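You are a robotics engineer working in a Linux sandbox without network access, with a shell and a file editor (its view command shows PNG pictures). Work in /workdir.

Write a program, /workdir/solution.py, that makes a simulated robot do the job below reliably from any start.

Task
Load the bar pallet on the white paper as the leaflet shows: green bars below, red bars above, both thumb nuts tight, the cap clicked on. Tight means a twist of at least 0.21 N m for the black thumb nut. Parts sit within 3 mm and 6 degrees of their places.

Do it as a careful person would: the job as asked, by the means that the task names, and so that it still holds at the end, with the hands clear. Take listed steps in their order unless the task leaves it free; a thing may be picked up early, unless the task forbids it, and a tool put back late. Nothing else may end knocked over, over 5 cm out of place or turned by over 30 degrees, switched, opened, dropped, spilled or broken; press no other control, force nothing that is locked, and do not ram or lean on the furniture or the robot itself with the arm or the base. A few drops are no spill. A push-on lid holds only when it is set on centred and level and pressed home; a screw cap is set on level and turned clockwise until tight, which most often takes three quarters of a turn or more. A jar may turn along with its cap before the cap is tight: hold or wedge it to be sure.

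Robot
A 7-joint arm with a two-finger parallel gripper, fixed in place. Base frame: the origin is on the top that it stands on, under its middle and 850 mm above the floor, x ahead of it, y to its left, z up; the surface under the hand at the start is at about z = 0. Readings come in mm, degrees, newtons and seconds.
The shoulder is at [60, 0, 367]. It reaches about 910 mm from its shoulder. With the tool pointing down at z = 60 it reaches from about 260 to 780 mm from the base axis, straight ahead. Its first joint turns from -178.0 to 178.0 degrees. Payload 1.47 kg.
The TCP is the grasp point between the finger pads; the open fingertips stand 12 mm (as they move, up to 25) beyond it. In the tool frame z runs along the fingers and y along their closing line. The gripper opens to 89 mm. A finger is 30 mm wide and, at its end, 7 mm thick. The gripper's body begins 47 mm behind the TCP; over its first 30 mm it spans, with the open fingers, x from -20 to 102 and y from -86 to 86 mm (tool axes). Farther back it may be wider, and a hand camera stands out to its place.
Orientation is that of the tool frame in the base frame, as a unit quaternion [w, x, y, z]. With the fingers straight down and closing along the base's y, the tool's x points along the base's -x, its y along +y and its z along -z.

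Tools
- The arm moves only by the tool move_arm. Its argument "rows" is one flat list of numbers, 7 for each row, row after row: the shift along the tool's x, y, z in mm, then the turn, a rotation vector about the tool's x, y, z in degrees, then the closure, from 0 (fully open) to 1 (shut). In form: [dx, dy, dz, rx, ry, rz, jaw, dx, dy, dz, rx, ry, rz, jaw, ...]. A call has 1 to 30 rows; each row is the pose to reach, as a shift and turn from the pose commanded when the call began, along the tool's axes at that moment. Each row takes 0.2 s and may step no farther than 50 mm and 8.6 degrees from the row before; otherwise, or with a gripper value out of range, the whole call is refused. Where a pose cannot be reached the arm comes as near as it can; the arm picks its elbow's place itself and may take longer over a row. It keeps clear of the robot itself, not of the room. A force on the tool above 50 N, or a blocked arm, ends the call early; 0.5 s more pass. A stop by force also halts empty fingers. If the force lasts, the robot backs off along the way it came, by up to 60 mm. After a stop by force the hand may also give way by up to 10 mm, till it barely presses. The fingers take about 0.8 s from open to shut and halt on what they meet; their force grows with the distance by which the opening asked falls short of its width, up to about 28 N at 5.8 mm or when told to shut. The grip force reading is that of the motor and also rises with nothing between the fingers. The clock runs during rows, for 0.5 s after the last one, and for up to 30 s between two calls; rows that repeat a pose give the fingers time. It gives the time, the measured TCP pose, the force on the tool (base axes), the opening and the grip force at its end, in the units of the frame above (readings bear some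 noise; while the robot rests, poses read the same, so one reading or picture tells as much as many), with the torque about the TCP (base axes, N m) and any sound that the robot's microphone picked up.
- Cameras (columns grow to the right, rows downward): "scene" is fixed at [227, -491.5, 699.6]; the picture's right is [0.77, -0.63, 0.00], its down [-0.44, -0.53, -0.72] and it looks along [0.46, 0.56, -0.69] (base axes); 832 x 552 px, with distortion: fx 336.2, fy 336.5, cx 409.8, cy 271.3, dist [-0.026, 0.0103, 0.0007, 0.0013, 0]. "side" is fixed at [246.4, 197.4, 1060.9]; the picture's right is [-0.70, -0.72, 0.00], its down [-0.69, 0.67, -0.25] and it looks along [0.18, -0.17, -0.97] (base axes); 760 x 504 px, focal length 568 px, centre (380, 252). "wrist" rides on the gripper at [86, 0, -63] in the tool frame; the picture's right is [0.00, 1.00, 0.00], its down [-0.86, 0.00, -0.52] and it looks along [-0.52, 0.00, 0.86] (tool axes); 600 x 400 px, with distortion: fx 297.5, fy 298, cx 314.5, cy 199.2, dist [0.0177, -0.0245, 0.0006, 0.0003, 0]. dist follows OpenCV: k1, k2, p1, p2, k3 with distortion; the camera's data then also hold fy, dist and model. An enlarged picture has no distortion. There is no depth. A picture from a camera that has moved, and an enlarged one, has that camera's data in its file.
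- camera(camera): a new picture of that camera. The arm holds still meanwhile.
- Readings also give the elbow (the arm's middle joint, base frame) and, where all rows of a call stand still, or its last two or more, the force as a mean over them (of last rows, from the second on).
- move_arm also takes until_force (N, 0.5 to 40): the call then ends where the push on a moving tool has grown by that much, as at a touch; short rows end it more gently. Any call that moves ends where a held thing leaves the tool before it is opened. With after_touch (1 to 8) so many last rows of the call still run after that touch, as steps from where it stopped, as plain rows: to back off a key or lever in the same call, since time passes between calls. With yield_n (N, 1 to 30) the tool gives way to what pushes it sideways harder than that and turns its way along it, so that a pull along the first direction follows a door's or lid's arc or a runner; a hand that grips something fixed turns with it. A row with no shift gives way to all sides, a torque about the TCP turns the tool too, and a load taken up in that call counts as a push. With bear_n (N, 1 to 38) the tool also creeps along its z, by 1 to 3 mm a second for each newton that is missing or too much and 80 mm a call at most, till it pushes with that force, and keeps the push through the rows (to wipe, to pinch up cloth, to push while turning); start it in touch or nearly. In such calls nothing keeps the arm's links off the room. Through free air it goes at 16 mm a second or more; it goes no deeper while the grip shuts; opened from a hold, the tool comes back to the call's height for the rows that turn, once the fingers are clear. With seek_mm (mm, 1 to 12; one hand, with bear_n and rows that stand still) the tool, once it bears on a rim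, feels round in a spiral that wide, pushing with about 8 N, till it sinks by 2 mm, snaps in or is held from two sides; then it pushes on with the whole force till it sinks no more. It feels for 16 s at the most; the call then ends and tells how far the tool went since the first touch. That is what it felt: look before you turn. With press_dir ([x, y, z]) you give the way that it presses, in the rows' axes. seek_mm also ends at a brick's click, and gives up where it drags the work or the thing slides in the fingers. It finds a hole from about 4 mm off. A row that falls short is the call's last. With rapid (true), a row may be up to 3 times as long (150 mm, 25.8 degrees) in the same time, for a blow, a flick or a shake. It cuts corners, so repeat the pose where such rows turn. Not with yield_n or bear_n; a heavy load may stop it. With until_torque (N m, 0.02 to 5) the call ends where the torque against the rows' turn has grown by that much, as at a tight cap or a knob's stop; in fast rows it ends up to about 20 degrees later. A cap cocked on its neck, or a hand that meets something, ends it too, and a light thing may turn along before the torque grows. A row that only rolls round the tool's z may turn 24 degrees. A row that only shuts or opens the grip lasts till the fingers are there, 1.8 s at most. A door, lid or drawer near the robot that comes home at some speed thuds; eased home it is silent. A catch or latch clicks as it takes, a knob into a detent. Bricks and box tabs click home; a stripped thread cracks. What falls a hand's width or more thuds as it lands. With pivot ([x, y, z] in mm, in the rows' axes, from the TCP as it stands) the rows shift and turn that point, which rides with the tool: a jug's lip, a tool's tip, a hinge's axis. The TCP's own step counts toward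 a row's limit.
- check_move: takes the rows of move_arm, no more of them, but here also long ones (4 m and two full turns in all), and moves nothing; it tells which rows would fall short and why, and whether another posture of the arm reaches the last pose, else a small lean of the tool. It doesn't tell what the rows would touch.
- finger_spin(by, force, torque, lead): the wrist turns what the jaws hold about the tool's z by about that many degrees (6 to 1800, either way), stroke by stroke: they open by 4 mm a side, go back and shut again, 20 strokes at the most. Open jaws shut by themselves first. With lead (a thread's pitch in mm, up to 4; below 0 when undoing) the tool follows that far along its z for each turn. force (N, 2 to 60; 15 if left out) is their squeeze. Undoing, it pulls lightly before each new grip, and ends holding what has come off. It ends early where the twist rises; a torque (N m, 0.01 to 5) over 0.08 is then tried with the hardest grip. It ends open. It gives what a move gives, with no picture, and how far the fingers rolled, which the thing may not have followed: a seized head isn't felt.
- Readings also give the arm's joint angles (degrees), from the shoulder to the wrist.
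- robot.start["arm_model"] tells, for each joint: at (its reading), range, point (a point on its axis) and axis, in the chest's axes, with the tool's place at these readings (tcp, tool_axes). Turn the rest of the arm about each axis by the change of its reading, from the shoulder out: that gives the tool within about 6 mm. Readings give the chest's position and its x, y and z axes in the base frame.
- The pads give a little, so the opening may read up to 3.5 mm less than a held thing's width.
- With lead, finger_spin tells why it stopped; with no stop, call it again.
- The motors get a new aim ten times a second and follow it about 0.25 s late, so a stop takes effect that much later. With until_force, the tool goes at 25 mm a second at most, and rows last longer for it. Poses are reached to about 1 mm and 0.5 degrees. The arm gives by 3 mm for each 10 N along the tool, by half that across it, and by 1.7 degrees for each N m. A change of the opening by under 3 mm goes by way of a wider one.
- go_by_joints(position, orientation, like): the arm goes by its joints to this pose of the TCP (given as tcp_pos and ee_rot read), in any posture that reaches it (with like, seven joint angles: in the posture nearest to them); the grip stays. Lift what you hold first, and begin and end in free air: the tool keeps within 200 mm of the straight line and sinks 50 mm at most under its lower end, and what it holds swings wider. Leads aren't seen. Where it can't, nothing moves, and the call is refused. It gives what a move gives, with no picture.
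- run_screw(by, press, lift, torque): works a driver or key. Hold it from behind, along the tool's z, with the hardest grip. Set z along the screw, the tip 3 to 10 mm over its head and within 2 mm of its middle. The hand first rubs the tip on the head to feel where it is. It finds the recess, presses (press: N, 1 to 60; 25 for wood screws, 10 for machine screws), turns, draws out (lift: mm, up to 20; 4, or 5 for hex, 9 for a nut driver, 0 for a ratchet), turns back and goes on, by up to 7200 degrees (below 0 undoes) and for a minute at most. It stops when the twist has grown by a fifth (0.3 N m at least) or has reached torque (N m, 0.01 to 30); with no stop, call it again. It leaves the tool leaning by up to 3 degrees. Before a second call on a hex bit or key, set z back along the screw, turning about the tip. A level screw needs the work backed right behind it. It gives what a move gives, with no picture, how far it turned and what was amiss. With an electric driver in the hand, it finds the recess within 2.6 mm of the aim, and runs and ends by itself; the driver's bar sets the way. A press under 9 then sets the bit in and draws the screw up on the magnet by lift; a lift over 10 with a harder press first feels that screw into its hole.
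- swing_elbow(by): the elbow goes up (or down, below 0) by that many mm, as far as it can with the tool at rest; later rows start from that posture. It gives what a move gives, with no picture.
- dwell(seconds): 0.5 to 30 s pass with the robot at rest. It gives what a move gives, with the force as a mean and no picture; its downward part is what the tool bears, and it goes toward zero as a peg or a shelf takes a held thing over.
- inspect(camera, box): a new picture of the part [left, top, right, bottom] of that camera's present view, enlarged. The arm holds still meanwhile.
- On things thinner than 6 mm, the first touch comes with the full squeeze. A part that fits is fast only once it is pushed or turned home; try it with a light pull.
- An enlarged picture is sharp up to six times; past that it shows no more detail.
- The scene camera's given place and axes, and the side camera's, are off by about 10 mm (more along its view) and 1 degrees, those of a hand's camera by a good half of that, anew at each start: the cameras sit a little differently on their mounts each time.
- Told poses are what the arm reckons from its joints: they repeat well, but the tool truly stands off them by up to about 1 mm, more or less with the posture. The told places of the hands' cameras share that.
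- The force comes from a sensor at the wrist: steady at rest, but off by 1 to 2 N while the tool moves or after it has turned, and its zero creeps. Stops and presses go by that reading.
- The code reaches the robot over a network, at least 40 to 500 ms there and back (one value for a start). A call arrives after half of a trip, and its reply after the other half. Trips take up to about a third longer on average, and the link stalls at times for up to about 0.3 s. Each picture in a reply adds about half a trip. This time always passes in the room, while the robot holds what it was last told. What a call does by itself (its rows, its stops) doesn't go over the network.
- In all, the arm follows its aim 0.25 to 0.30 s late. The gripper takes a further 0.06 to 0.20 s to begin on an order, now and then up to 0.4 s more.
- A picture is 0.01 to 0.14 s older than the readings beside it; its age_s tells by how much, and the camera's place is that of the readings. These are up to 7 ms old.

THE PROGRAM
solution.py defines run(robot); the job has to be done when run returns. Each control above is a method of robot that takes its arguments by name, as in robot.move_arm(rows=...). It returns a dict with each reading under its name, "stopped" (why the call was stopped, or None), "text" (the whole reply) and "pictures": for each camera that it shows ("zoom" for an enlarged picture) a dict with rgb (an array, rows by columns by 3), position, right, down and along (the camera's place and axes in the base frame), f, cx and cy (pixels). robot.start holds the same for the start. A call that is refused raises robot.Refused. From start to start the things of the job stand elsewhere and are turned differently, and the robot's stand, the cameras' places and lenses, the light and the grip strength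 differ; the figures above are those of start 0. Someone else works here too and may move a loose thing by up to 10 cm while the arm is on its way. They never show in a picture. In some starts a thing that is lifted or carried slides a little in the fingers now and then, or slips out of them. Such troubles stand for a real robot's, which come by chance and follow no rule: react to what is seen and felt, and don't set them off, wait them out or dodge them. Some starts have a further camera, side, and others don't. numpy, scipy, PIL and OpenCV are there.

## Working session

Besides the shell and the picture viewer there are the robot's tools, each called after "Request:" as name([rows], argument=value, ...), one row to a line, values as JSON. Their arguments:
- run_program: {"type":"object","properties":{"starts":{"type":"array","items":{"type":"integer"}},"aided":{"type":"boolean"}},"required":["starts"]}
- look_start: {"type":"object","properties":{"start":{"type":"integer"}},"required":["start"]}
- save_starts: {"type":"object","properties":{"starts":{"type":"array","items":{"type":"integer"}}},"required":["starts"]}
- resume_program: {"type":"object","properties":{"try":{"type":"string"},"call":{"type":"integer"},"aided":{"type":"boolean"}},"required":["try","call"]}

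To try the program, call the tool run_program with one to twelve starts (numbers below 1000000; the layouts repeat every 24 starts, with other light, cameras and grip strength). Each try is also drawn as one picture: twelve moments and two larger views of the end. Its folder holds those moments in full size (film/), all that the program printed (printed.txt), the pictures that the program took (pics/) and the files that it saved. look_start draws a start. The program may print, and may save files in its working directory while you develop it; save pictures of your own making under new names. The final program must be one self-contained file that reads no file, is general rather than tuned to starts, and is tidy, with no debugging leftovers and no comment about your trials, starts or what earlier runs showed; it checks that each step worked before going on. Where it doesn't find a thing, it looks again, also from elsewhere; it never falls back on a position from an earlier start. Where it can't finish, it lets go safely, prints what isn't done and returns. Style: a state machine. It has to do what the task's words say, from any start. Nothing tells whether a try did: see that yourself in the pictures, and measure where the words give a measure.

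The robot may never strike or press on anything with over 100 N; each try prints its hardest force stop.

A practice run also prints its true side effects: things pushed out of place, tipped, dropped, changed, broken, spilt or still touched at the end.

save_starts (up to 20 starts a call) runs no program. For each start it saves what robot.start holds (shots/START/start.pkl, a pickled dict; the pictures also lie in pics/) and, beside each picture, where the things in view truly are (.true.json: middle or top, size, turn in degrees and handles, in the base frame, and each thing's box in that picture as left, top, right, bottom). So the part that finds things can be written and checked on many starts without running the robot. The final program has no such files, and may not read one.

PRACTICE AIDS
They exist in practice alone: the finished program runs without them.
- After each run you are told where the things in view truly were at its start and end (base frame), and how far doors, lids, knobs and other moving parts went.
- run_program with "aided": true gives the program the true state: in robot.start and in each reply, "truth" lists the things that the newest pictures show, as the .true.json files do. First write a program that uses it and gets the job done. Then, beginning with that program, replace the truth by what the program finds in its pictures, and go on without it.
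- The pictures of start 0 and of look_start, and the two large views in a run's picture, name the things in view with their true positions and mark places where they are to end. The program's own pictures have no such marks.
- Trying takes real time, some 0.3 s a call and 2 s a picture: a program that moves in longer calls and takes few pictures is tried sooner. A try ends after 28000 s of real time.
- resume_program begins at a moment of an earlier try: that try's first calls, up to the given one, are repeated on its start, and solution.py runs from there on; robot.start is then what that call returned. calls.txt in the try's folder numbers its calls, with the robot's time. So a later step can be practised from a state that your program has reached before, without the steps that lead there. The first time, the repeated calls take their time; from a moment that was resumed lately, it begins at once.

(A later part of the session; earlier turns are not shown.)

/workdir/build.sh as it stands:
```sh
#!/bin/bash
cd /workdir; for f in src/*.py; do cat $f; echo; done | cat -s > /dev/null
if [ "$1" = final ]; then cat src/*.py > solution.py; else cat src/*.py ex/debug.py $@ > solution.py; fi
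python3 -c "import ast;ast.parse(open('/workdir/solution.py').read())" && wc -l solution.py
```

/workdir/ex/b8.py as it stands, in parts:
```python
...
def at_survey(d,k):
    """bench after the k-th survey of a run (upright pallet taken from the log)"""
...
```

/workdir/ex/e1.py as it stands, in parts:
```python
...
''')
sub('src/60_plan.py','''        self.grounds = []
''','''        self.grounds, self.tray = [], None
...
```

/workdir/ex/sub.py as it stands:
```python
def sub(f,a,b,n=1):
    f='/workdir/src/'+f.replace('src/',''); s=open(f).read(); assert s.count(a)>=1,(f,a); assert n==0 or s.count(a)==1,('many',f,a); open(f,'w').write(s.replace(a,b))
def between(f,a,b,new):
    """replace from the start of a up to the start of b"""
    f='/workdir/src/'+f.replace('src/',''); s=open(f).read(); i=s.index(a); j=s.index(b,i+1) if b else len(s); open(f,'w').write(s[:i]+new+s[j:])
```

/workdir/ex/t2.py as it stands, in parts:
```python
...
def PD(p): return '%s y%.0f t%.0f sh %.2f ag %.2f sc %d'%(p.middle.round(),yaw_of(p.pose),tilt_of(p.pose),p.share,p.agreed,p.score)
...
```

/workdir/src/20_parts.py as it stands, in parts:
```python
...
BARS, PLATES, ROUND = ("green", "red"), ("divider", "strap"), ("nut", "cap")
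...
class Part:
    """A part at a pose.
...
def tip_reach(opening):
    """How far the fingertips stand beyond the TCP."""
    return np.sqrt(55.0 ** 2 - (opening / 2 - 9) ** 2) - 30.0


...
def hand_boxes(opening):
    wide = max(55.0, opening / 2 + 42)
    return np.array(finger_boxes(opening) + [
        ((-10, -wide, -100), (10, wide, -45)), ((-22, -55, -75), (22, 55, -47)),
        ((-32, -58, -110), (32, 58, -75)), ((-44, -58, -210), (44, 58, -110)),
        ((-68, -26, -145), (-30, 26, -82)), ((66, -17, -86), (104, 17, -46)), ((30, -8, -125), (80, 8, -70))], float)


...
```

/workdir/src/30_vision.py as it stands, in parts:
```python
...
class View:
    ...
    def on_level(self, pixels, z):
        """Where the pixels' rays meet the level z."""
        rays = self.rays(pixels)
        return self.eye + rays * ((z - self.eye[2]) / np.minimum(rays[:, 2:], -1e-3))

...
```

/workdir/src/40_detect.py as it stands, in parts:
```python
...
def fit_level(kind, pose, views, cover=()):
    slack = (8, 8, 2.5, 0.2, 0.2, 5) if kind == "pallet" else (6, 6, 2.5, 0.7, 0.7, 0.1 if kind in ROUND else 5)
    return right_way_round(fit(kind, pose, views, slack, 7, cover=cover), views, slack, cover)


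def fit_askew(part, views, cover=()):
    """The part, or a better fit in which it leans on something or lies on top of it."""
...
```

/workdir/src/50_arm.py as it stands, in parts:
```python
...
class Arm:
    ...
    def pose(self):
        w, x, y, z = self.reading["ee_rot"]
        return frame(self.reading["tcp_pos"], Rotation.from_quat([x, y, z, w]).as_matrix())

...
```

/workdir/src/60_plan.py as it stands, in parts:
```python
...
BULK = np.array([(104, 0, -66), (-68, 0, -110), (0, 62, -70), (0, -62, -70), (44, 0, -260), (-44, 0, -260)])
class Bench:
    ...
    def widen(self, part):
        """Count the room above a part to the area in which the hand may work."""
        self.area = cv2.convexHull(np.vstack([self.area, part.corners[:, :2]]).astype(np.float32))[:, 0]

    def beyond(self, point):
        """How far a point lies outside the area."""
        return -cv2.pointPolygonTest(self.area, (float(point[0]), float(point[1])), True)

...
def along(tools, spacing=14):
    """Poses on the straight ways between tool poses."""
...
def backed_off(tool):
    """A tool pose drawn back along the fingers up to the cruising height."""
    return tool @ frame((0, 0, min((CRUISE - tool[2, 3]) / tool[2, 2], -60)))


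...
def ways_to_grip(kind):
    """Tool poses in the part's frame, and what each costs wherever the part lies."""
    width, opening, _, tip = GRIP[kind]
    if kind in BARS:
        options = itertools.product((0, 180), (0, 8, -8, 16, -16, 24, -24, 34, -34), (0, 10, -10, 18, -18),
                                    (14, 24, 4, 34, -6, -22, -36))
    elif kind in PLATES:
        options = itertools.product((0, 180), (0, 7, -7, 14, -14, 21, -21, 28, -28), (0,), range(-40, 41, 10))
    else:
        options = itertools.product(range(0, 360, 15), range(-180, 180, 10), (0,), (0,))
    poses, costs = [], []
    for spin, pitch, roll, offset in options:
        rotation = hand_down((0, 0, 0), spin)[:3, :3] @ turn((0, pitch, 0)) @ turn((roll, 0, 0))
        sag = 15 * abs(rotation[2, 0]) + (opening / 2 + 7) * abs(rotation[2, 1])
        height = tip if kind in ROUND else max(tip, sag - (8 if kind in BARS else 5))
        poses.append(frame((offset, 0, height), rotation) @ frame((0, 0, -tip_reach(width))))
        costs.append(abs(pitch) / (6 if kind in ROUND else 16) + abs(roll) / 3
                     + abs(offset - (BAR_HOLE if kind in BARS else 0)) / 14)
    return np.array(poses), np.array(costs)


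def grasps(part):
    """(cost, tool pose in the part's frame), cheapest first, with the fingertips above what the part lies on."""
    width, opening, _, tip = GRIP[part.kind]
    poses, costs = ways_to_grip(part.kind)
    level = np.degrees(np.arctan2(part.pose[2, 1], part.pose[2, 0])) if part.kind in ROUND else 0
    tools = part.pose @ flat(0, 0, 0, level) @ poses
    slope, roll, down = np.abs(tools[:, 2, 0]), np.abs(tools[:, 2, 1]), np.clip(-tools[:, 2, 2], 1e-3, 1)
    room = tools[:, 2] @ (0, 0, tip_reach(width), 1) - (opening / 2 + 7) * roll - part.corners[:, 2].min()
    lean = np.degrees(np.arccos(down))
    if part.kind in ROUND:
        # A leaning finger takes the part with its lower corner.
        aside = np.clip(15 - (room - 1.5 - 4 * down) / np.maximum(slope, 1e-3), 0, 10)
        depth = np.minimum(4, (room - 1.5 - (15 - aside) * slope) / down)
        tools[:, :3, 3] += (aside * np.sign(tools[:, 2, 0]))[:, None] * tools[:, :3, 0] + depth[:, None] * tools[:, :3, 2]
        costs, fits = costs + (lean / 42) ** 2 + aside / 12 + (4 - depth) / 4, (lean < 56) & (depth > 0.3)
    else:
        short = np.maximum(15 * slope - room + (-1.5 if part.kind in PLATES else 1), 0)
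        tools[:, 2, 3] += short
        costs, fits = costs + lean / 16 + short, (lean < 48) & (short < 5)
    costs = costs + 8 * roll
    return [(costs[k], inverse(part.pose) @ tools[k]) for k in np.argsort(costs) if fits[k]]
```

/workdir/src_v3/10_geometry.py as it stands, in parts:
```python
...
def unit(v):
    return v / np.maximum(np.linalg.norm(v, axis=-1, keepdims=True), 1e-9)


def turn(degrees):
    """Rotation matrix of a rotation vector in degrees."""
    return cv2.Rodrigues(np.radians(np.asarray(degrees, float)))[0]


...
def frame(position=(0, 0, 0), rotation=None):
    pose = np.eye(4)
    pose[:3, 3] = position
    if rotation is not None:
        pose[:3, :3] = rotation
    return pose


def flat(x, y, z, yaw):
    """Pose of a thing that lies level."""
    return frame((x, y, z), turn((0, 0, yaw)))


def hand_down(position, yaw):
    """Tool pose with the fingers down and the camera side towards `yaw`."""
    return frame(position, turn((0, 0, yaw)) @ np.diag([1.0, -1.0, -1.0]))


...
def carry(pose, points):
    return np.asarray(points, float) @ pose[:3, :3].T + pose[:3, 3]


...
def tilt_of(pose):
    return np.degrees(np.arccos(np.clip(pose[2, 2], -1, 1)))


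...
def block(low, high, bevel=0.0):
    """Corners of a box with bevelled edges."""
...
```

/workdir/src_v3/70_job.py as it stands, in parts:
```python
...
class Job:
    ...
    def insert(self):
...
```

View /workdir/tmp/a.png

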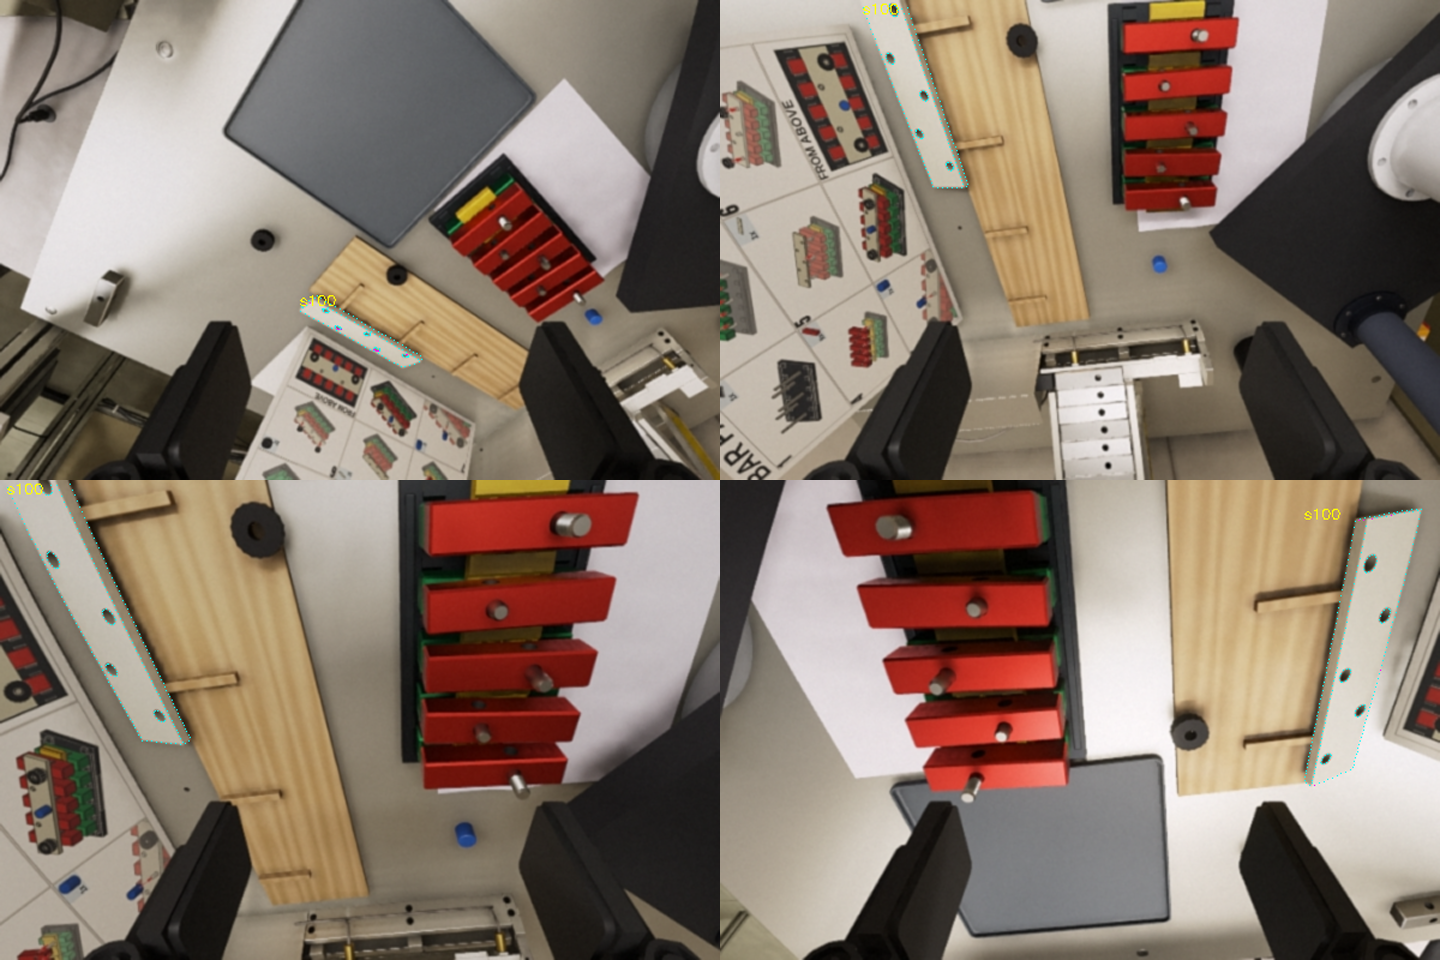

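```bash
cd /workdir; cat > ex/v14.py <<'E'
import sys,time; sys.path.insert(0,'/workdir'); sys.path.insert(0,'/workdir/ex')
from b8 import *
from t2 import PD
b,V=at_survey('021_start56',4)
s=fit_askew(fit_level('strap',flat(500,308,20,135),V),V)
E=V[2].on_level([(104,25),(202,268)],0); print(E.round(), (E[:,0]+E[:,1])/2**.5)
d=unit(E[1]-E[0]); n=np.array([d[1],-d[0],0]); n*=np.sign(n[0]); print(n)
def face(p): return (E[0]@n+0.58*p[:,2]-p@n)*0.865   # distance in front of the face
for roll in (0,-5,-8,-10,-12):
  for off in (0,30,-30):
    for sgn in (1,):
        g=frame((off,0,-3.5),hand_down((0,0,0),0)[:3,:3]@turn((roll*np.sign(s.pose[2,1]),0,0)))@frame((0,0,-tip_reach(50)))
        t=s.pose@g
        pts=np.vstack([carry(x,block(*bx)) for x in along([t,backed_off(t)]) for bx in hand_boxes(64)])
        print(roll,off,'lean',round(180-tilt_of(t)),'clear',face(pts).min().round(1),'out',[round(max(b.beyond(p) for p in carry(x,BULK))) for x in (t,backed_off(t))], (b.widen(s),[round(max(b.beyond(p) for p in carry(x,BULK))) for x in (t,backed_off(t))])[1])
E
python3 ex/v14.py
```

```text
[[591. 294.  -0.]
 [297. 600.   0.]] [625.55 634.37]
[0.72 0.69 0.  ]
0 0 lean 20 clear -5.8 out [224, 269] [69, 117]
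0 30 lean 20 clear -5.1 out [69, 117] [69, 117]
0 -30 lean 20 clear -6.6 out [69, 117] [69, 117]
-5 0 lean 15 clear 1.4 out [57, 93] [57, 93]
-5 30 lean 15 clear 2.1 out [57, 93] [57, 93]
-5 -30 lean 15 clear 0.6 out [57, 93] [57, 93]
-8 0 lean 12 clear 5.9 out [53, 81] [53, 81]
-8 30 lean 12 clear 6.7 out [53, 81] [53, 81]
-8 -30 lean 12 clear 5.1 out [53, 81] [53, 81]
-10 0 lean 10 clear 9.0 out [50, 73] [50, 73]
-10 30 lean 10 clear 9.7 out [50, 73] [50, 73]
-10 -30 lean 10 clear 8.2 out [50, 73] [50, 73]
-12 0 lean 8 clear 12.1 out [48, 66] [48, 66]
-12 30 lean 8 clear 12.9 out [48, 66] [48, 66]
-12 -30 lean 8 clear 11.4 out [48, 66] [48, 66]
```

```bash
cd /workdir; python3 - <<'E'
import sys; sys.path.insert(0,'/workdir/ex')
from sub import *
P='60_plan.py'
sub(P,"(0, 7, -7, 14, -14, 21, -21, 28, -28), (0,), range(-40, 41, 10))","(0, 7, -7, 14, -14, 21, -21, 28, -28), (0, 10, -10), range(-40, 41, 10))")
sub(P,"sag = 15 * abs(rotation[2, 0]) + (opening / 2 + 7) * abs(rotation[2, 1])","sag = 15 * abs(rotation[2, 0]) + (opening / 2 + 7) * abs(rotation[2, 1]) * (kind in BARS)")
sub(P,"(lean < 48) & (short < 5)","(lean < 48) & (short < (2.5 if part.kind in PLATES else 5))")
E
python3 ex/v12.py | tail -19; python3 - <<'E'
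import sys; sys.path.insert(0,'/workdir'); sys.path.insert(0,'/workdir/ex')
from dev import *
for z in (20,4):
  G=grasps(Part('strap',flat(500,200,z,30))); print(len(G),sum(abs(g[2,1])>0.05 for c,g in G))
E
```

```text
162
5.3 [500. 308.  29.] 135 10 out [50, 73] low [ 1.7 20.4] -1.8 risk 2.360748871499999
5.3 [500. 308.  29.] -45 10 out [50, 73] low [ 1.7 20.4] -1.8 risk 2.360748871499999
5.8 [499. 310.  30.] 138 12 out [50, 73] low [ 0.3 18.7] -1.8 risk 2.3315276768127107
5.8 [499. 310.  30.] -42 12 out [50, 73] low [ 0.3 18.7] -1.8 risk 2.3315276768127107
5.8 [502. 306.  30.] -47 12 out [50, 73] low [ 0.3 18.7] -1.8 risk 2.3317519505039983
5.8 [502. 306.  30.] 133 12 out [50, 73] low [ 0.3 18.7] -1.8 risk 2.3317519505039983
6.0 [508. 301.  29.] -45 10 out [50, 73] low [ 1.7 20.4] -1.8 risk 2.3608058530809664
6.0 [493. 315.  29.] -45 10 out [50, 73] low [ 1.7 20.5] -1.8 risk 2.3606918899190306
6.0 [493. 315.  29.] 135 10 out [50, 73] low [ 1.7 20.5] -1.8 risk 2.3606918899190306
6.0 [508. 301.  29.] 135 10 out [50, 73] low [ 1.7 20.4] -1.8 risk 2.3608058530809664
6.6 [506. 303.  30.] -42 12 out [50, 73] low [ 0.3 18.7] -1.8 risk 2.331585002081366
6.6 [491. 317.  30.] -42 12 out [50, 73] low [ 0.3 18.8] -1.8 risk 2.3314685962964994
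6.6 [506. 303.  30.] 138 12 out [50, 73] low [ 0.3 18.7] -1.8 risk 2.331585002081366
6.6 [491. 317.  30.] 138 12 out [50, 73] low [ 0.3 18.8] -1.8 risk 2.3314685962964994
(np.float64(15.021790486491746), array([[ 1.  , -0.  ,  0.  ,  0.  ],
       [ 0.  , -0.98, -0.17,  3.93],
       [-0.  ,  0.17, -0.98, 18.78],
       [ 0.  ,  0.  ,  0.  ,  1.  ]]))
162 0
162 0
```

```bash
cd /workdir; ./build.sh
```

```text
2133 solution.py
```

Request:
run_program(starts=[51,55,56,58,60,61,62,63,64,65,66,67])

```text
start 51: the program ran to its end; ended at 1146 s after 570 calls; force stops 0; side effects: none; picture: runs/022_start51/film.png
truly, at the start (base frame, mm): green anodised bar middle [214.0, 60.0, 17.0], turned -89.0 degrees; green anodised bar middle [214.0, 10.0, 17.0], turned -91.0 degrees; green anodised bar middle [214.0, -40.0, 17.0], turned -90.0 degrees; green anodised bar middle [223.0, -156.0, 17.0], turned -88.0 degrees; green anodised bar middle [272.0, -244.0, 13.0], turned -56.0 degrees; red anodised bar middle [429.0, -40.0, 13.0], turned 179.0 degrees; red anodised bar middle [347.0, 240.0, 13.0], turned 137.0 degrees; red anodised bar middle [346.0, -40.0, 17.0], turned -90.0 degrees; red anodised bar middle [346.0, -90.0, 17.0], turned -88.0 degrees; red anodised bar middle [346.0, -140.0, 17.0], turned -91.0 degrees; yellow divider middle [513.0, 415.0, 22.0], turned -90.0 degrees; white strap middle [513.0, 165.0, 20.0], turned -90.0 degrees; black thumb nut middle [436.0, 196.0, 16.0], turned 78.0 degrees; black thumb nut middle [251.0, 469.0, 8.0], turned -145.0 degrees; blue cap middle [404.0, 49.0, 16.0], turned -99.0 degrees; bar tray middle [280.0, -40.0, 5.0], turned -90.0 degrees
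truly, at the end (base frame, mm): green anodised bar middle [222.0, 335.0, 25.0], turned -92.0 degrees; green anodised bar middle [216.0, 212.0, 25.0], turned 87.0 degrees; green anodised bar middle [215.0, 171.0, 25.0], turned -92.0 degrees; green anodised bar middle [218.0, 254.0, 25.0], turned -92.0 degrees; green anodised bar middle [221.0, 294.0, 25.0], turned 89.0 degrees; red anodised bar middle [215.0, 171.0, 58.0], turned -93.0 degrees; red anodised bar middle [217.0, 212.0, 58.0], turned 87.0 degrees; red anodised bar middle [222.0, 334.0, 58.0], turned -92.0 degrees; red anodised bar middle [218.0, 253.0, 58.0], turned -92.0 degrees; red anodised bar middle [221.0, 294.0, 58.0], turned 90.0 degrees; yellow divider middle [219.0, 253.0, 43.0], turned -92.0 degrees; white strap middle [219.0, 253.0, 74.0], turned -92.0 degrees; black thumb nut middle [208.0, 335.0, 86.0], turned 164.0 degrees; black thumb nut middle [201.0, 172.0, 86.0], turned -35.0 degrees; blue cap middle [205.0, 253.0, 88.0], turned -45.0 degrees; bar pallet middle [219.0, 253.0, 46.0], turned -92.0 degrees
truly, parts that move: feeder ram slides from 0 (shut) to 124 (open) mm: 0 at the start, 0 to 0 on the way, 0 at the end
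Done: the pallet is loaded, both nuts are tight and the cap has clicked on.

start 55: the program ran to its end; ended at 1133 s after 530 calls; force stops 1, the hardest at 50 N; side effects: none; picture: runs/022_start55/film.png
truly, at the start (base frame, mm): green anodised bar middle [214.0, 160.0, 17.0], turned -89.0 degrees; green anodised bar middle [214.0, 110.0, 17.0], turned -91.0 degrees; green anodised bar middle [176.0, -130.0, 13.0], turned 89.0 degrees; green anodised bar middle [214.0, 10.0, 17.0], turned -92.0 degrees; green anodised bar middle [204.0, -47.0, 17.0], turned -95.0 degrees; red anodised bar middle [364.0, 113.0, 17.0], turned 27.0 degrees; red anodised bar middle [590.0, 39.0, 13.0], turned 63.0 degrees; red anodised bar middle [368.0, 286.0, 13.0], turned -151.0 degrees; red anodised bar middle [389.0, -8.0, 17.0], turned -6.0 degrees; red anodised bar middle [493.0, -94.0, 13.0], turned 88.0 degrees; yellow divider middle [517.0, 514.0, 22.0], turned -90.0 degrees; white strap middle [517.0, 264.0, 20.0], turned -90.0 degrees; black thumb nut middle [360.0, 382.0, 8.0], turned -112.0 degrees; black thumb nut middle [430.0, 396.0, 16.0], turned -176.0 degrees; blue cap middle [452.0, 190.0, 17.0], turned -3.0 degrees; bar pallet middle [218.0, 352.0, 46.0], turned -90.0 degrees
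truly, at the end (base frame, mm): green anodised bar middle [215.0, 352.0, 25.0], turned -93.0 degrees; green anodised bar middle [218.0, 434.0, 25.0], turned -92.0 degrees; green anodised bar middle [214.0, 311.0, 25.0], turned 88.0 degrees; green anodised bar middle [217.0, 393.0, 25.0], turned 88.0 degrees; green anodised bar middle [211.0, 270.0, 25.0], turned -92.0 degrees; red anodised bar middle [215.0, 352.0, 58.0], turned -92.0 degrees; red anodised bar middle [218.0, 434.0, 58.0], turned -92.0 degrees; red anodised bar middle [214.0, 311.0, 58.0], turned 89.0 degrees; red anodised bar middle [212.0, 270.0, 58.0], turned -92.0 degrees; red anodised bar middle [217.0, 393.0, 58.0], turned 89.0 degrees; yellow divider middle [216.0, 352.0, 43.0], turned -92.0 degrees; white strap middle [215.0, 352.0, 74.0], turned -92.0 degrees; black thumb nut middle [204.0, 434.0, 86.0], turned -175.0 degrees; black thumb nut middle [198.0, 270.0, 86.0], turned 102.0 degrees; blue cap middle [201.0, 352.0, 88.0], turned 178.0 degrees; bar pallet middle [215.0, 352.0, 46.0], turned -92.0 degrees
truly, parts that move: feeder ram slides from 0 (shut) to 124 (open) mm: 0 at the start, 0 to 0 on the way, 0 at the end
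Done: the pallet is loaded, both nuts are tight and the cap has clicked on.

start 56: the program ran to its end; ended at 1134 s after 559 calls; force stops 0; side effects: none; picture: runs/022_start56/film.png
truly, at the start (base frame, mm): green anodised bar middle [327.0, -23.0, 17.0], turned -53.0 degrees; green anodised bar middle [356.0, -54.0, 17.0], turned -46.0 degrees; green anodised bar middle [383.0, -283.0, 13.0], turned 176.0 degrees; green anodised bar middle [427.0, -124.0, 17.0], turned -47.0 degrees; green anodised bar middle [491.0, -136.0, 17.0], turned -45.0 degrees; red anodised bar middle [414.0, 75.0, 16.0], turned -46.0 degrees; red anodised bar middle [411.0, 212.0, 21.0], turned -56.0 degrees; red anodised bar middle [485.0, 4.0, 17.0], turned -45.0 degrees; red anodised bar middle [520.0, -31.0, 17.0], turned -43.0 degrees; red anodised bar middle [613.0, -147.0, 13.0], turned -78.0 degrees; yellow divider middle [282.0, 444.0, 22.0], turned -45.0 degrees; white strap middle [498.0, 306.0, 12.0], turned -45.0 degrees; black thumb nut middle [432.0, 185.0, 16.0], turned -152.0 degrees; black thumb nut middle [616.0, 109.0, 8.0], turned -5.0 degrees; blue cap middle [118.0, 312.0, 9.0], turned -45.0 degrees; bar pallet middle [322.0, 115.0, 53.0], turned -55.0 degrees
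truly, at the end (base frame, mm): green anodised bar middle [287.0, 118.0, 25.0], turned 132.0 degrees; green anodised bar middle [203.0, 208.0, 25.0], turned -47.0 degrees; green anodised bar middle [232.0, 178.0, 25.0], turned 134.0 degrees; green anodised bar middle [259.0, 148.0, 25.0], turned -47.0 degrees; green anodised bar middle [316.0, 88.0, 25.0], turned -47.0 degrees; red anodised bar middle [231.0, 179.0, 58.0], turned 131.0 degrees; red anodised bar middle [259.0, 149.0, 58.0], turned -47.0 degrees; red anodised bar middle [287.0, 119.0, 58.0], turned 134.0 degrees; red anodised bar middle [315.0, 89.0, 58.0], turned -47.0 degrees; red anodised bar middle [204.0, 208.0, 58.0], turned -47.0 degrees; yellow divider middle [259.0, 149.0, 43.0], turned -47.0 degrees; white strap middle [260.0, 148.0, 74.0], turned -47.0 degrees; black thumb nut middle [305.0, 79.0, 86.0], turned 9.0 degrees; black thumb nut middle [193.0, 199.0, 86.0], turned -74.0 degrees; blue cap middle [249.0, 138.0, 88.0], turned -92.0 degrees; bar pallet middle [259.0, 148.0, 46.0], turned -47.0 degrees
truly, parts that move: feeder ram slides from 0 (shut) to 124 (open) mm: 0 at the start, 0 to 0 on the way, 0 at the end
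Done: the pallet is loaded, both nuts are tight and the cap has clicked on.

start 58: the program ran to its end; ended at 986 s after 478 calls; force stops 0; side effects: none; picture: runs/022_start58/film.png
truly, at the start (base frame, mm): green anodised bar middle [260.0, -214.0, 17.0], turned -179.0 degrees; green anodised bar middle [210.0, -214.0, 17.0], turned 179.0 degrees; green anodised bar middle [160.0, -214.0, 17.0], turned 180.0 degrees; green anodised bar middle [110.0, -214.0, 17.0], turned 178.0 degrees; green anodised bar middle [-33.0, -344.0, 13.0], turned -58.0 degrees; red anodised bar middle [571.0, -367.0, 13.0], turned 122.0 degrees; red anodised bar middle [109.0, -429.0, 13.0], turned -90.0 degrees; red anodised bar middle [160.0, -346.0, 17.0], turned 180.0 degrees; red anodised bar middle [110.0, -346.0, 17.0], turned -178.0 degrees; red anodised bar middle [203.0, -498.0, 13.0], turned 174.0 degrees; yellow divider middle [615.0, -513.0, 22.0], turned 180.0 degrees; white strap middle [365.0, -513.0, 20.0], turned 180.0 degrees; black thumb nut middle [418.0, -370.0, 8.0], turned 102.0 degrees; black thumb nut middle [273.0, -398.0, 12.0], turned 70.0 degrees; blue cap middle [294.0, -446.0, 17.0], turned -114.0 degrees; bar tray middle [160.0, -280.0, 5.0], turned -180.0 degrees
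truly, at the end (base frame, mm): green anodised bar middle [410.0, -222.0, 25.0], turned -5.0 degrees; green anodised bar middle [491.0, -228.0, 25.0], turned -3.0 degrees; green anodised bar middle [369.0, -219.0, 25.0], turned 176.0 degrees; green anodised bar middle [532.0, -231.0, 25.0], turned 176.0 degrees; green anodised bar middle [450.0, -225.0, 25.0], turned 175.0 degrees; red anodised bar middle [491.0, -228.0, 58.0], turned -3.0 degrees; red anodised bar middle [409.0, -223.0, 58.0], turned 86.0 degrees; red anodised bar middle [368.0, -219.0, 58.0], turned 174.0 degrees; red anodised bar middle [450.0, -225.0, 58.0], turned 174.0 degrees; red anodised bar middle [532.0, -231.0, 58.0], turned 176.0 degrees; yellow divider middle [450.0, -226.0, 43.0], turned 176.0 degrees; white strap middle [451.0, -226.0, 74.0], turned 176.0 degrees; black thumb nut middle [369.0, -205.0, 86.0], turned 7.0 degrees; black thumb nut middle [533.0, -217.0, 86.0], turned -47.0 degrees; blue cap middle [451.0, -211.0, 88.0], turned 148.0 degrees; bar pallet middle [450.0, -225.0, 46.0], turned 176.0 degrees
Done: the pallet is loaded, both nuts are tight and the cap has clicked on.

start 60: the program ran to its end; ended at 1504 s after 720 calls; force stops 0; side effects: none; picture: runs/022_start60/film.png
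truly, at the start (base frame, mm): green anodised bar middle [321.0, -18.0, 17.0], turned -44.0 degrees; green anodised bar middle [356.0, -54.0, 17.0], turned -46.0 degrees; green anodised bar middle [539.0, -197.0, 13.0], turned 161.0 degrees; green anodised bar middle [465.0, -156.0, 17.0], turned -56.0 degrees; green anodised bar middle [697.0, -23.0, 13.0], turned -178.0 degrees; red anodised bar middle [416.0, 75.0, 16.0], turned -46.0 degrees; red anodised bar middle [450.0, 40.0, 17.0], turned -44.0 degrees; red anodised bar middle [485.0, 4.0, 17.0], turned -45.0 degrees; red anodised bar middle [520.0, -31.0, 17.0], turned -43.0 degrees; red anodised bar middle [615.0, 84.0, 13.0], turned -131.0 degrees; yellow divider middle [281.0, 444.0, 22.0], turned -45.0 degrees; white strap middle [458.0, 267.0, 20.0], turned -45.0 degrees; black thumb nut middle [322.0, 251.0, 8.0], turned -97.0 degrees; black thumb nut middle [109.0, 310.0, 8.0], turned -29.0 degrees; blue cap middle [337.0, 214.0, 10.0], turned -136.0 degrees; bar pallet middle [309.0, 95.0, 52.0], turned -33.0 degrees
truly, at the end (base frame, mm): green anodised bar middle [174.0, 268.0, 25.0], turned -52.0 degrees; green anodised bar middle [225.0, 204.0, 25.0], turned -52.0 degrees; green anodised bar middle [250.0, 172.0, 25.0], turned -53.0 degrees; green anodised bar middle [199.0, 236.0, 25.0], turned 129.0 degrees; green anodised bar middle [276.0, 139.0, 25.0], turned -52.0 degrees; red anodised bar middle [225.0, 204.0, 58.0], turned -52.0 degrees; red anodised bar middle [200.0, 237.0, 58.0], turned 126.0 degrees; red anodised bar middle [250.0, 172.0, 58.0], turned 127.0 degrees; red anodised bar middle [174.0, 269.0, 58.0], turned -51.0 degrees; red anodised bar middle [275.0, 140.0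, 58.0], turned -51.0 degrees; yellow divider middle [225.0, 204.0, 43.0], turned -52.0 degrees; white strap middle [225.0, 204.0, 74.0], turned -52.0 degrees; black thumb nut middle [265.0, 131.0, 86.0], turned -65.0 degrees; black thumb nut middle [164.0, 260.0, 86.0], turned -19.0 degrees; blue cap middle [214.0, 195.0, 88.0], turned -164.0 degrees; bar pallet middle [225.0, 204.0, 46.0], turned -52.0 degrees
truly, parts that move: feeder ram slides from 0 (shut) to 124 (open) mm: 0 at the start, 0 to 0 on the way, 0 at the end
Done: the pallet is loaded, both nuts are tight and the cap has clicked on.

start 61: the program ran to its end; ended at 1147 s after 491 calls; force stops 0; side effects: none; picture: runs/022_start61/film.png
truly, at the start (base frame, mm): green anodised bar middle [214.0, 260.0, 17.0], turned -89.0 degrees; green anodised bar middle [324.0, 47.0, 17.0], turned 92.0 degrees; green anodised bar middle [214.0, 160.0, 17.0], turned -90.0 degrees; green anodised bar middle [214.0, 110.0, 17.0], turned -92.0 degrees; green anodised bar middle [191.0, -16.0, 13.0], turned -127.0 degrees; red anodised bar middle [361.0, 474.0, 13.0], turned 20.0 degrees; red anodised bar middle [494.0, 128.0, 13.0], turned -14.0 degrees; red anodised bar middle [346.0, 160.0, 17.0], turned -90.0 degrees; red anodised bar middle [358.0, 246.0, 17.0], turned -135.0 degrees; red anodised bar middle [356.0, -53.0, 13.0], turned 111.0 degrees; yellow divider middle [519.0, 610.0, 22.0], turned -90.0 degrees; white strap middle [520.0, 360.0, 20.0], turned -90.0 degrees; black thumb nut middle [361.0, 588.0, 8.0], turned -26.0 degrees; black thumb nut middle [447.0, 304.0, 16.0], turned 44.0 degrees; blue cap middle [400.0, 377.0, 9.0], turned -97.0 degrees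; bar pallet middle [218.0, 452.0, 46.0], turned -90.0 degrees
truly, at the end (base frame, mm): green anodised bar middle [216.0, 411.0, 25.0], turned 86.0 degrees; green anodised bar middle [221.0, 492.0, 25.0], turned 87.0 degrees; green anodised bar middle [218.0, 451.0, 25.0], turned -94.0 degrees; green anodised bar middle [213.0, 369.0, 25.0], turned -94.0 degrees; green anodised bar middle [224.0, 533.0, 25.0], turned -94.0 degrees; red anodised bar middle [216.0, 410.0, 58.0], turned 87.0 degrees; red anodised bar middle [213.0, 370.0, 58.0], turned -93.0 degrees; red anodised bar middle [218.0, 451.0, 58.0], turned -94.0 degrees; red anodised bar middle [222.0, 492.0, 58.0], turned 87.0 degrees; red anodised bar middle [224.0, 533.0, 58.0], turned -94.0 degrees; yellow divider middle [218.0, 451.0, 43.0], turned -94.0 degrees; white strap middle [219.0, 451.0, 74.0], turned -94.0 degrees; black thumb nut middle [210.0, 534.0, 86.0], turned 60.0 degrees; black thumb nut middle [199.0, 370.0, 86.0], turned -110.0 degrees; blue cap middle [204.0, 452.0, 88.0], turned 45.0 degrees; bar pallet middle [218.0, 451.0, 46.0], turned -94.0 degrees
Done: the pallet is loaded, both nuts are tight and the cap has clicked on.

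start 62: the program ran to its end; ended at 1395 s after 603 calls; force stops 0; side effects: none; picture: runs/022_start62/film.png
truly, at the start (base frame, mm): green anodised bar middle [194.0, -109.0, 17.0], turned -134.0 degrees; green anodised bar middle [158.0, -144.0, 17.0], turned -136.0 degrees; green anodised bar middle [123.0, -180.0, 17.0], turned -135.0 degrees; green anodised bar middle [88.0, -215.0, 17.0], turned -137.0 degrees; green anodised bar middle [52.0, -250.0, 17.0], turned -134.0 degrees; red anodised bar middle [287.0, -202.0, 17.0], turned -136.0 degrees; red anodised bar middle [252.0, -238.0, 17.0], turned -134.0 degrees; red anodised bar middle [173.0, -322.0, 17.0], turned 179.0 degrees; red anodised bar middle [280.0, -448.0, 13.0], turned -40.0 degrees; red anodised bar middle [16.0, -354.0, 13.0], turned 170.0 degrees; yellow divider middle [656.0, -69.0, 22.0], turned -135.0 degrees; white strap middle [479.0, -246.0, 20.0], turned -135.0 degrees; black thumb nut middle [477.0, -36.0, 8.0], turned 47.0 degrees; black thumb nut middle [394.0, -155.0, 8.0], turned -34.0 degrees; blue cap middle [485.0, 106.0, 9.0], turned -45.0 degrees; bar tray middle [170.0, -226.0, 5.0], turned -135.0 degrees
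truly, at the end (base frame, mm): green anodised bar middle [315.0, -4.0, 25.0], turned 38.0 degrees; green anodised bar middle [411.0, 74.0, 25.0], turned -141.0 degrees; green anodised bar middle [283.0, -29.0, 25.0], turned -141.0 degrees; green anodised bar middle [347.0, 23.0, 25.0], turned -140.0 degrees; green anodised bar middle [379.0, 48.0, 25.0], turned 40.0 degrees; red anodised bar middle [283.0, -29.0, 58.0], turned -141.0 degrees; red anodised bar middle [316.0, -3.0, 58.0], turned 37.0 degrees; red anodised bar middle [411.0, 75.0, 58.0], turned -139.0 degrees; red anodised bar middle [379.0, 48.0, 58.0], turned 39.0 degrees; red anodised bar middle [347.0, 23.0, 58.0], turned -139.0 degrees; yellow divider middle [347.0, 23.0, 43.0], turned -141.0 degrees; white strap middle [347.0, 23.0, 74.0], turned -141.0 degrees; black thumb nut middle [402.0, 85.0, 86.0], turned 113.0 degrees; black thumb nut middle [274.0, -18.0, 86.0], turned -27.0 degrees; blue cap middle [338.0, 33.0, 88.0], turned -36.0 degrees; bar pallet middle [347.0, 22.0, 46.0], turned -141.0 degrees
truly, parts that move: feeder ram slides from 0 (shut) to 124 (open) mm: 0 at the start, 0 to 0 on the way, 0 at the end
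Done: the pallet is loaded, both nuts are tight and the cap has clicked on.

start 63: the program ran to its end; ended at 1038 s after 531 calls; force stops 0; side effects: none; picture: runs/022_start63/film.png
truly, at the start (base frame, mm): green anodised bar middle [349.0, 205.0, 13.0], turned 175.0 degrees; green anodised bar middle [214.0, 10.0, 17.0], turned -91.0 degrees; green anodised bar middle [214.0, -40.0, 17.0], turned -90.0 degrees; green anodised bar middle [126.0, -255.0, 13.0], turned 108.0 degrees; green anodised bar middle [258.0, -257.0, 13.0], turned -97.0 degrees; red anodised bar middle [561.0, -48.0, 13.0], turned 50.0 degrees; red anodised bar middle [347.0, 43.0, 17.0], turned -38.0 degrees; red anodised bar middle [346.0, -40.0, 17.0], turned -90.0 degrees; red anodised bar middle [346.0, -90.0, 17.0], turned -88.0 degrees; red anodised bar middle [346.0, -140.0, 17.0], turned -91.0 degrees; yellow divider middle [513.0, 415.0, 22.0], turned -90.0 degrees; white strap middle [513.0, 165.0, 20.0], turned -90.0 degrees; black thumb nut middle [438.0, 465.0, 16.0], turned -115.0 degrees; black thumb nut middle [410.0, 393.0, 9.0], turned 47.0 degrees; blue cap middle [457.0, 343.0, 17.0], turned -174.0 degrees; bar tray middle [280.0, -40.0, 5.0], turned -90.0 degrees
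truly, at the end (base frame, mm): green anodised bar middle [217.0, 297.0, 25.0], turned 90.0 degrees; green anodised bar middle [215.0, 174.0, 25.0], turned -91.0 degrees; green anodised bar middle [218.0, 338.0, 25.0], turned -91.0 degrees; green anodised bar middle [216.0, 215.0, 25.0], turned 88.0 degrees; green anodised bar middle [216.0, 256.0, 25.0], turned -90.0 degrees; red anodised bar middle [216.0, 256.0, 58.0], turned -93.0 degrees; red anodised bar middle [218.0, 296.0, 58.0], turned 89.0 degrees; red anodised bar middle [215.0, 174.0, 57.0], turned -91.0 degrees; red anodised bar middle [219.0, 338.0, 58.0], turned -89.0 degrees; red anodised bar middle [216.0, 215.0, 58.0], turned 87.0 degrees; yellow divider middle [217.0, 256.0, 43.0], turned -91.0 degrees; white strap middle [216.0, 256.0, 74.0], turned -91.0 degrees; black thumb nut middle [201.0, 174.0, 86.0], turned -136.0 degrees; black thumb nut middle [204.0, 338.0, 86.0], turned -17.0 degrees; blue cap middle [203.0, 256.0, 88.0], turned 101.0 degrees; bar pallet middle [217.0, 255.0, 46.0], turned -91.0 degrees
truly, parts that move: feeder ram slides from 0 (shut) to 124 (open) mm: 0 at the start, 0 to 0 on the way, 0 at the end
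Done: the pallet is loaded, both nuts are tight and the cap has clicked on.

start 64: the program ran to its end; ended at 1143 s after 580 calls; force stops 0; side effects: none; picture: runs/022_start64/film.png
truly, at the start (base frame, mm): green anodised bar middle [296.0, -39.0, 17.0], turned -44.0 degrees; green anodised bar middle [547.0, -190.0, 13.0], turned 114.0 degrees; green anodised bar middle [366.0, -111.0, 17.0], turned -45.0 degrees; green anodised bar middle [401.0, -146.0, 17.0], turned -47.0 degrees; green anodised bar middle [436.0, -182.0, 17.0], turned -44.0 degrees; red anodised bar middle [391.0, 53.0, 16.0], turned -47.0 degrees; red anodised bar middle [425.0, 18.0, 17.0], turned -44.0 degrees; red anodised bar middle [460.0, -18.0, 17.0], turned -45.0 degrees; red anodised bar middle [282.0, 249.0, 13.0], turned 95.0 degrees; red anodised bar middle [664.0, -63.0, 13.0], turned -136.0 degrees; yellow divider middle [282.0, 445.0, 22.0], turned -45.0 degrees; white strap middle [459.0, 268.0, 20.0], turned -45.0 degrees; black thumb nut middle [207.0, 428.0, 16.0], turned -89.0 degrees; black thumb nut middle [549.0, 70.0, 8.0], turned 100.0 degrees; blue cap middle [346.0, 233.0, 9.0], turned 21.0 degrees; bar tray middle [413.0, -64.0, 5.0], turned -45.0 degrees
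truly, at the end (base frame, mm): green anodised bar middle [268.0, 120.0, 25.0], turned -66.0 degrees; green anodised bar middle [204.0, 270.0, 25.0], turned -67.0 degrees; green anodised bar middle [252.0, 158.0, 25.0], turned 113.0 degrees; green anodised bar middle [220.0, 233.0, 25.0], turned 114.0 degrees; green anodised bar middle [235.0, 196.0, 25.0], turned -66.0 degrees; red anodised bar middle [236.0, 195.0, 58.0], turned -67.0 degrees; red anodised bar middle [204.0, 271.0, 58.0], turned -67.0 degrees; red anodised bar middle [220.0, 234.0, 58.0], turned 112.0 degrees; red anodised bar middle [252.0, 158.0, 58.0], turned 111.0 degrees; red anodised bar middle [268.0, 120.0, 58.0], turned -67.0 degrees; yellow divider middle [236.0, 196.0, 43.0], turned -67.0 degrees; white strap middle [236.0, 196.0, 74.0], turned -67.0 degrees; black thumb nut middle [191.0, 265.0, 86.0], turned -97.0 degrees; black thumb nut middle [255.0, 115.0, 86.0], turned -174.0 degrees; blue cap middle [223.0, 190.0, 88.0], turned -23.0 degrees; bar pallet middle [236.0, 195.0, 46.0], turned -67.0 degrees
truly, parts that move: feeder ram slides from 0 (shut) to 124 (open) mm: 0 at the start, 0 to 0 on the way, 0 at the end
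Done: the pallet is loaded, both nuts are tight and the cap has clicked on.

start 65: the program ran to its end; ended at 1150 s after 553 calls; force stops 0; side effects: none; picture: runs/022_start65/film.png
truly, at the start (base frame, mm): green anodised bar middle [348.0, 294.0, 13.0], turned 3.0 degrees; green anodised bar middle [214.0, 110.0, 17.0], turned -91.0 degrees; green anodised bar middle [214.0, 60.0, 17.0], turned -90.0 degrees; green anodised bar middle [506.0, -104.0, 13.0], turned 103.0 degrees; green anodised bar middle [214.0, -40.0, 17.0], turned -89.0 degrees; red anodised bar middle [346.0, 160.0, 17.0], turned -91.0 degrees; red anodised bar middle [469.0, 12.0, 13.0], turned 170.0 degrees; red anodised bar middle [180.0, -129.0, 13.0], turned -30.0 degrees; red anodised bar middle [346.0, 10.0, 17.0], turned -88.0 degrees; red anodised bar middle [313.0, -94.0, 13.0], turned 90.0 degrees; yellow divider middle [513.0, 515.0, 22.0], turned -90.0 degrees; white strap middle [513.0, 265.0, 20.0], turned -90.0 degrees; black thumb nut middle [416.0, 419.0, 13.0], turned -84.0 degrees; black thumb nut middle [375.0, 485.0, 8.0], turned -83.0 degrees; blue cap middle [509.0, 100.0, 9.0], turned -56.0 degrees; bar pallet middle [218.0, 352.0, 46.0], turned -90.0 degrees
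truly, at the end (base frame, mm): green anodised bar middle [218.0, 312.0, 24.0], turned 89.0 degrees; green anodised bar middle [218.0, 435.0, 24.0], turned -89.0 degrees; green anodised bar middle [218.0, 395.0, 24.0], turned 90.0 degrees; green anodised bar middle [217.0, 353.0, 24.0], turned -91.0 degrees; green anodised bar middle [217.0, 272.0, 24.0], turned -90.0 degrees; red anodised bar middle [217.0, 271.0, 57.0], turned -90.0 degrees; red anodised bar middle [218.0, 312.0, 57.0], turned 91.0 degrees; red anodised bar middle [217.0, 435.0, 57.0], turned -90.0 degrees; red anodised bar middle [217.0, 353.0, 57.0], turned -91.0 degrees; red anodised bar middle [218.0, 394.0, 57.0], turned 91.0 degrees; yellow divider middle [218.0, 353.0, 42.0], turned -90.0 degrees; white strap middle [217.0, 354.0, 74.0], turned -90.0 degrees; black thumb nut middle [203.0, 271.0, 86.0], turned -112.0 degrees; black thumb nut middle [204.0, 435.0, 86.0], turned -179.0 degrees; blue cap middle [204.0, 353.0, 88.0], turned 147.0 degrees; bar pallet middle [218.0, 353.0, 46.0], turned -90.0 degrees
truly, parts that move: feeder ram slides from 0 (shut) to 124 (open) mm: 0 at the start, 0 to 0 on the way, 0 at the end
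Done: the pallet is loaded, both nuts are tight and the cap has clicked on.

start 66: the program ran to its end; ended at 1117 s after 556 calls; force stops 0; side effects: none; picture: runs/022_start66/film.png
truly, at the start (base frame, mm): green anodised bar middle [152.0, -208.0, 13.0], turned 106.0 degrees; green anodised bar middle [214.0, 10.0, 17.0], turned -91.0 degrees; green anodised bar middle [516.0, -58.0, 13.0], turned -92.0 degrees; green anodised bar middle [384.0, -249.0, 13.0], turned 94.0 degrees; green anodised bar middle [214.0, -140.0, 17.0], turned -89.0 degrees; red anodised bar middle [337.0, 279.0, 13.0], turned 36.0 degrees; red anodised bar middle [346.0, 10.0, 17.0], turned -89.0 degrees; red anodised bar middle [346.0, -40.0, 17.0], turned -90.0 degrees; red anodised bar middle [346.0, -90.0, 17.0], turned -88.0 degrees; red anodised bar middle [346.0, -140.0, 17.0], turned -91.0 degrees; yellow divider middle [513.0, 415.0, 22.0], turned -90.0 degrees; white strap middle [513.0, 165.0, 20.0], turned -90.0 degrees; black thumb nut middle [376.0, 161.0, 8.0], turned 17.0 degrees; black thumb nut middle [454.0, 485.0, 16.0], turned -68.0 degrees; blue cap middle [434.0, 73.0, 17.0], turned 156.0 degrees; strap board middle [485.0, 290.0, 8.0], turned -90.0 degrees
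truly, at the end (base frame, mm): green anodised bar middle [211.0, 206.0, 25.0], turned 90.0 degrees; green anodised bar middle [209.0, 329.0, 25.0], turned -136.0 degrees; green anodised bar middle [210.0, 247.0, 25.0], turned -88.0 degrees; green anodised bar middle [210.0, 288.0, 25.0], turned 92.0 degrees; green anodised bar middle [212.0, 165.0, 25.0], turned -90.0 degrees; red anodised bar middle [212.0, 207.0, 58.0], turned 90.0 degrees; red anodised bar middle [212.0, 166.0, 58.0], turned -88.0 degrees; red anodised bar middle [211.0, 288.0, 58.0], turned 91.0 degrees; red anodised bar middle [210.0, 330.0, 58.0], turned -88.0 degrees; red anodised bar middle [210.0, 247.0, 58.0], turned -90.0 degrees; yellow divider middle [211.0, 247.0, 43.0], turned -89.0 degrees; white strap middle [211.0, 247.0, 74.0], turned -89.0 degrees; black thumb nut middle [196.0, 329.0, 86.0], turned 106.0 degrees; black thumb nut middle [198.0, 165.0, 86.0], turned 110.0 degrees; blue cap middle [197.0, 247.0, 88.0], turned -120.0 degrees; bar pallet middle [211.0, 247.0, 46.0], turned -89.0 degrees
truly, parts that move: feeder ram slides from 0 (shut) to 124 (open) mm: 0 at the start, 0 to 0 on the way, 0 at the end
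Done: the pallet is loaded, both nuts are tight and the cap has clicked on.

start 67: the program ran to its end; ended at 989 s after 456 calls; force stops 0; side effects: none; picture: runs/022_start67/film.png
truly, at the start (base frame, mm): green anodised bar middle [335.0, 33.0, 17.0], turned -134.0 degrees; green anodised bar middle [300.0, -3.0, 17.0], turned -136.0 degrees; green anodised bar middle [264.0, -38.0, 17.0], turned -135.0 degrees; green anodised bar middle [229.0, -73.0, 17.0], turned -137.0 degrees; green anodised bar middle [218.0, -256.0, 13.0], turned 169.0 degrees; red anodised bar middle [554.0, 48.0, 13.0], turned 163.0 degrees; red anodised bar middle [493.0, -280.0, 13.0], turned 2.0 degrees; red anodised bar middle [386.0, -59.0, 17.0], turned 135.0 degrees; red anodised bar middle [322.0, -167.0, 17.0], turned -133.0 degrees; red anodised bar middle [121.0, -181.0, 13.0], turned -177.0 degrees; yellow divider middle [798.0, 72.0, 22.0], turned -135.0 degrees; white strap middle [621.0, -105.0, 20.0], turned -135.0 degrees; black thumb nut middle [711.0, 237.0, 8.0], turned 113.0 degrees; black thumb nut middle [505.0, -31.0, 8.0], turned -35.0 degrees; blue cap middle [709.0, 103.0, 17.0], turned -70.0 degrees; bar tray middle [311.0, -85.0, 5.0], turned -135.0 degrees
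truly, at the end (base frame, mm): green anodised bar middle [471.0, 164.0, 25.0], turned -136.0 degrees; green anodised bar middle [501.0, 192.0, 25.0], turned 46.0 degrees; green anodised bar middle [529.0, 221.0, 25.0], turned -135.0 degrees; green anodised bar middle [413.0, 106.0, 25.0], turned -135.0 degrees; green anodised bar middle [443.0, 134.0, 25.0], turned 44.0 degrees; red anodised bar middle [442.0, 134.0, 58.0], turned 46.0 degrees; red anodised bar middle [471.0, 164.0, 58.0], turned -136.0 degrees; red anodised bar middle [413.0, 106.0, 58.0], turned -135.0 degrees; red anodised bar middle [530.0, 222.0, 58.0], turned -134.0 degrees; red anodised bar middle [500.0, 191.0, 58.0], turned 45.0 degrees; yellow divider middle [471.0, 164.0, 43.0], turned -135.0 degrees; white strap middle [472.0, 163.0, 74.0], turned -135.0 degrees; black thumb nut middle [403.0, 115.0, 86.0], turned -110.0 degrees; black thumb nut middle [520.0, 231.0, 86.0], turned 61.0 degrees; blue cap middle [461.0, 173.0, 88.0], turned 96.0 degrees; bar pallet middle [471.0, 163.0, 46.0], turned -135.0 degrees
Done: the pallet is loaded, both nuts are tight and the cap has clicked on.
```

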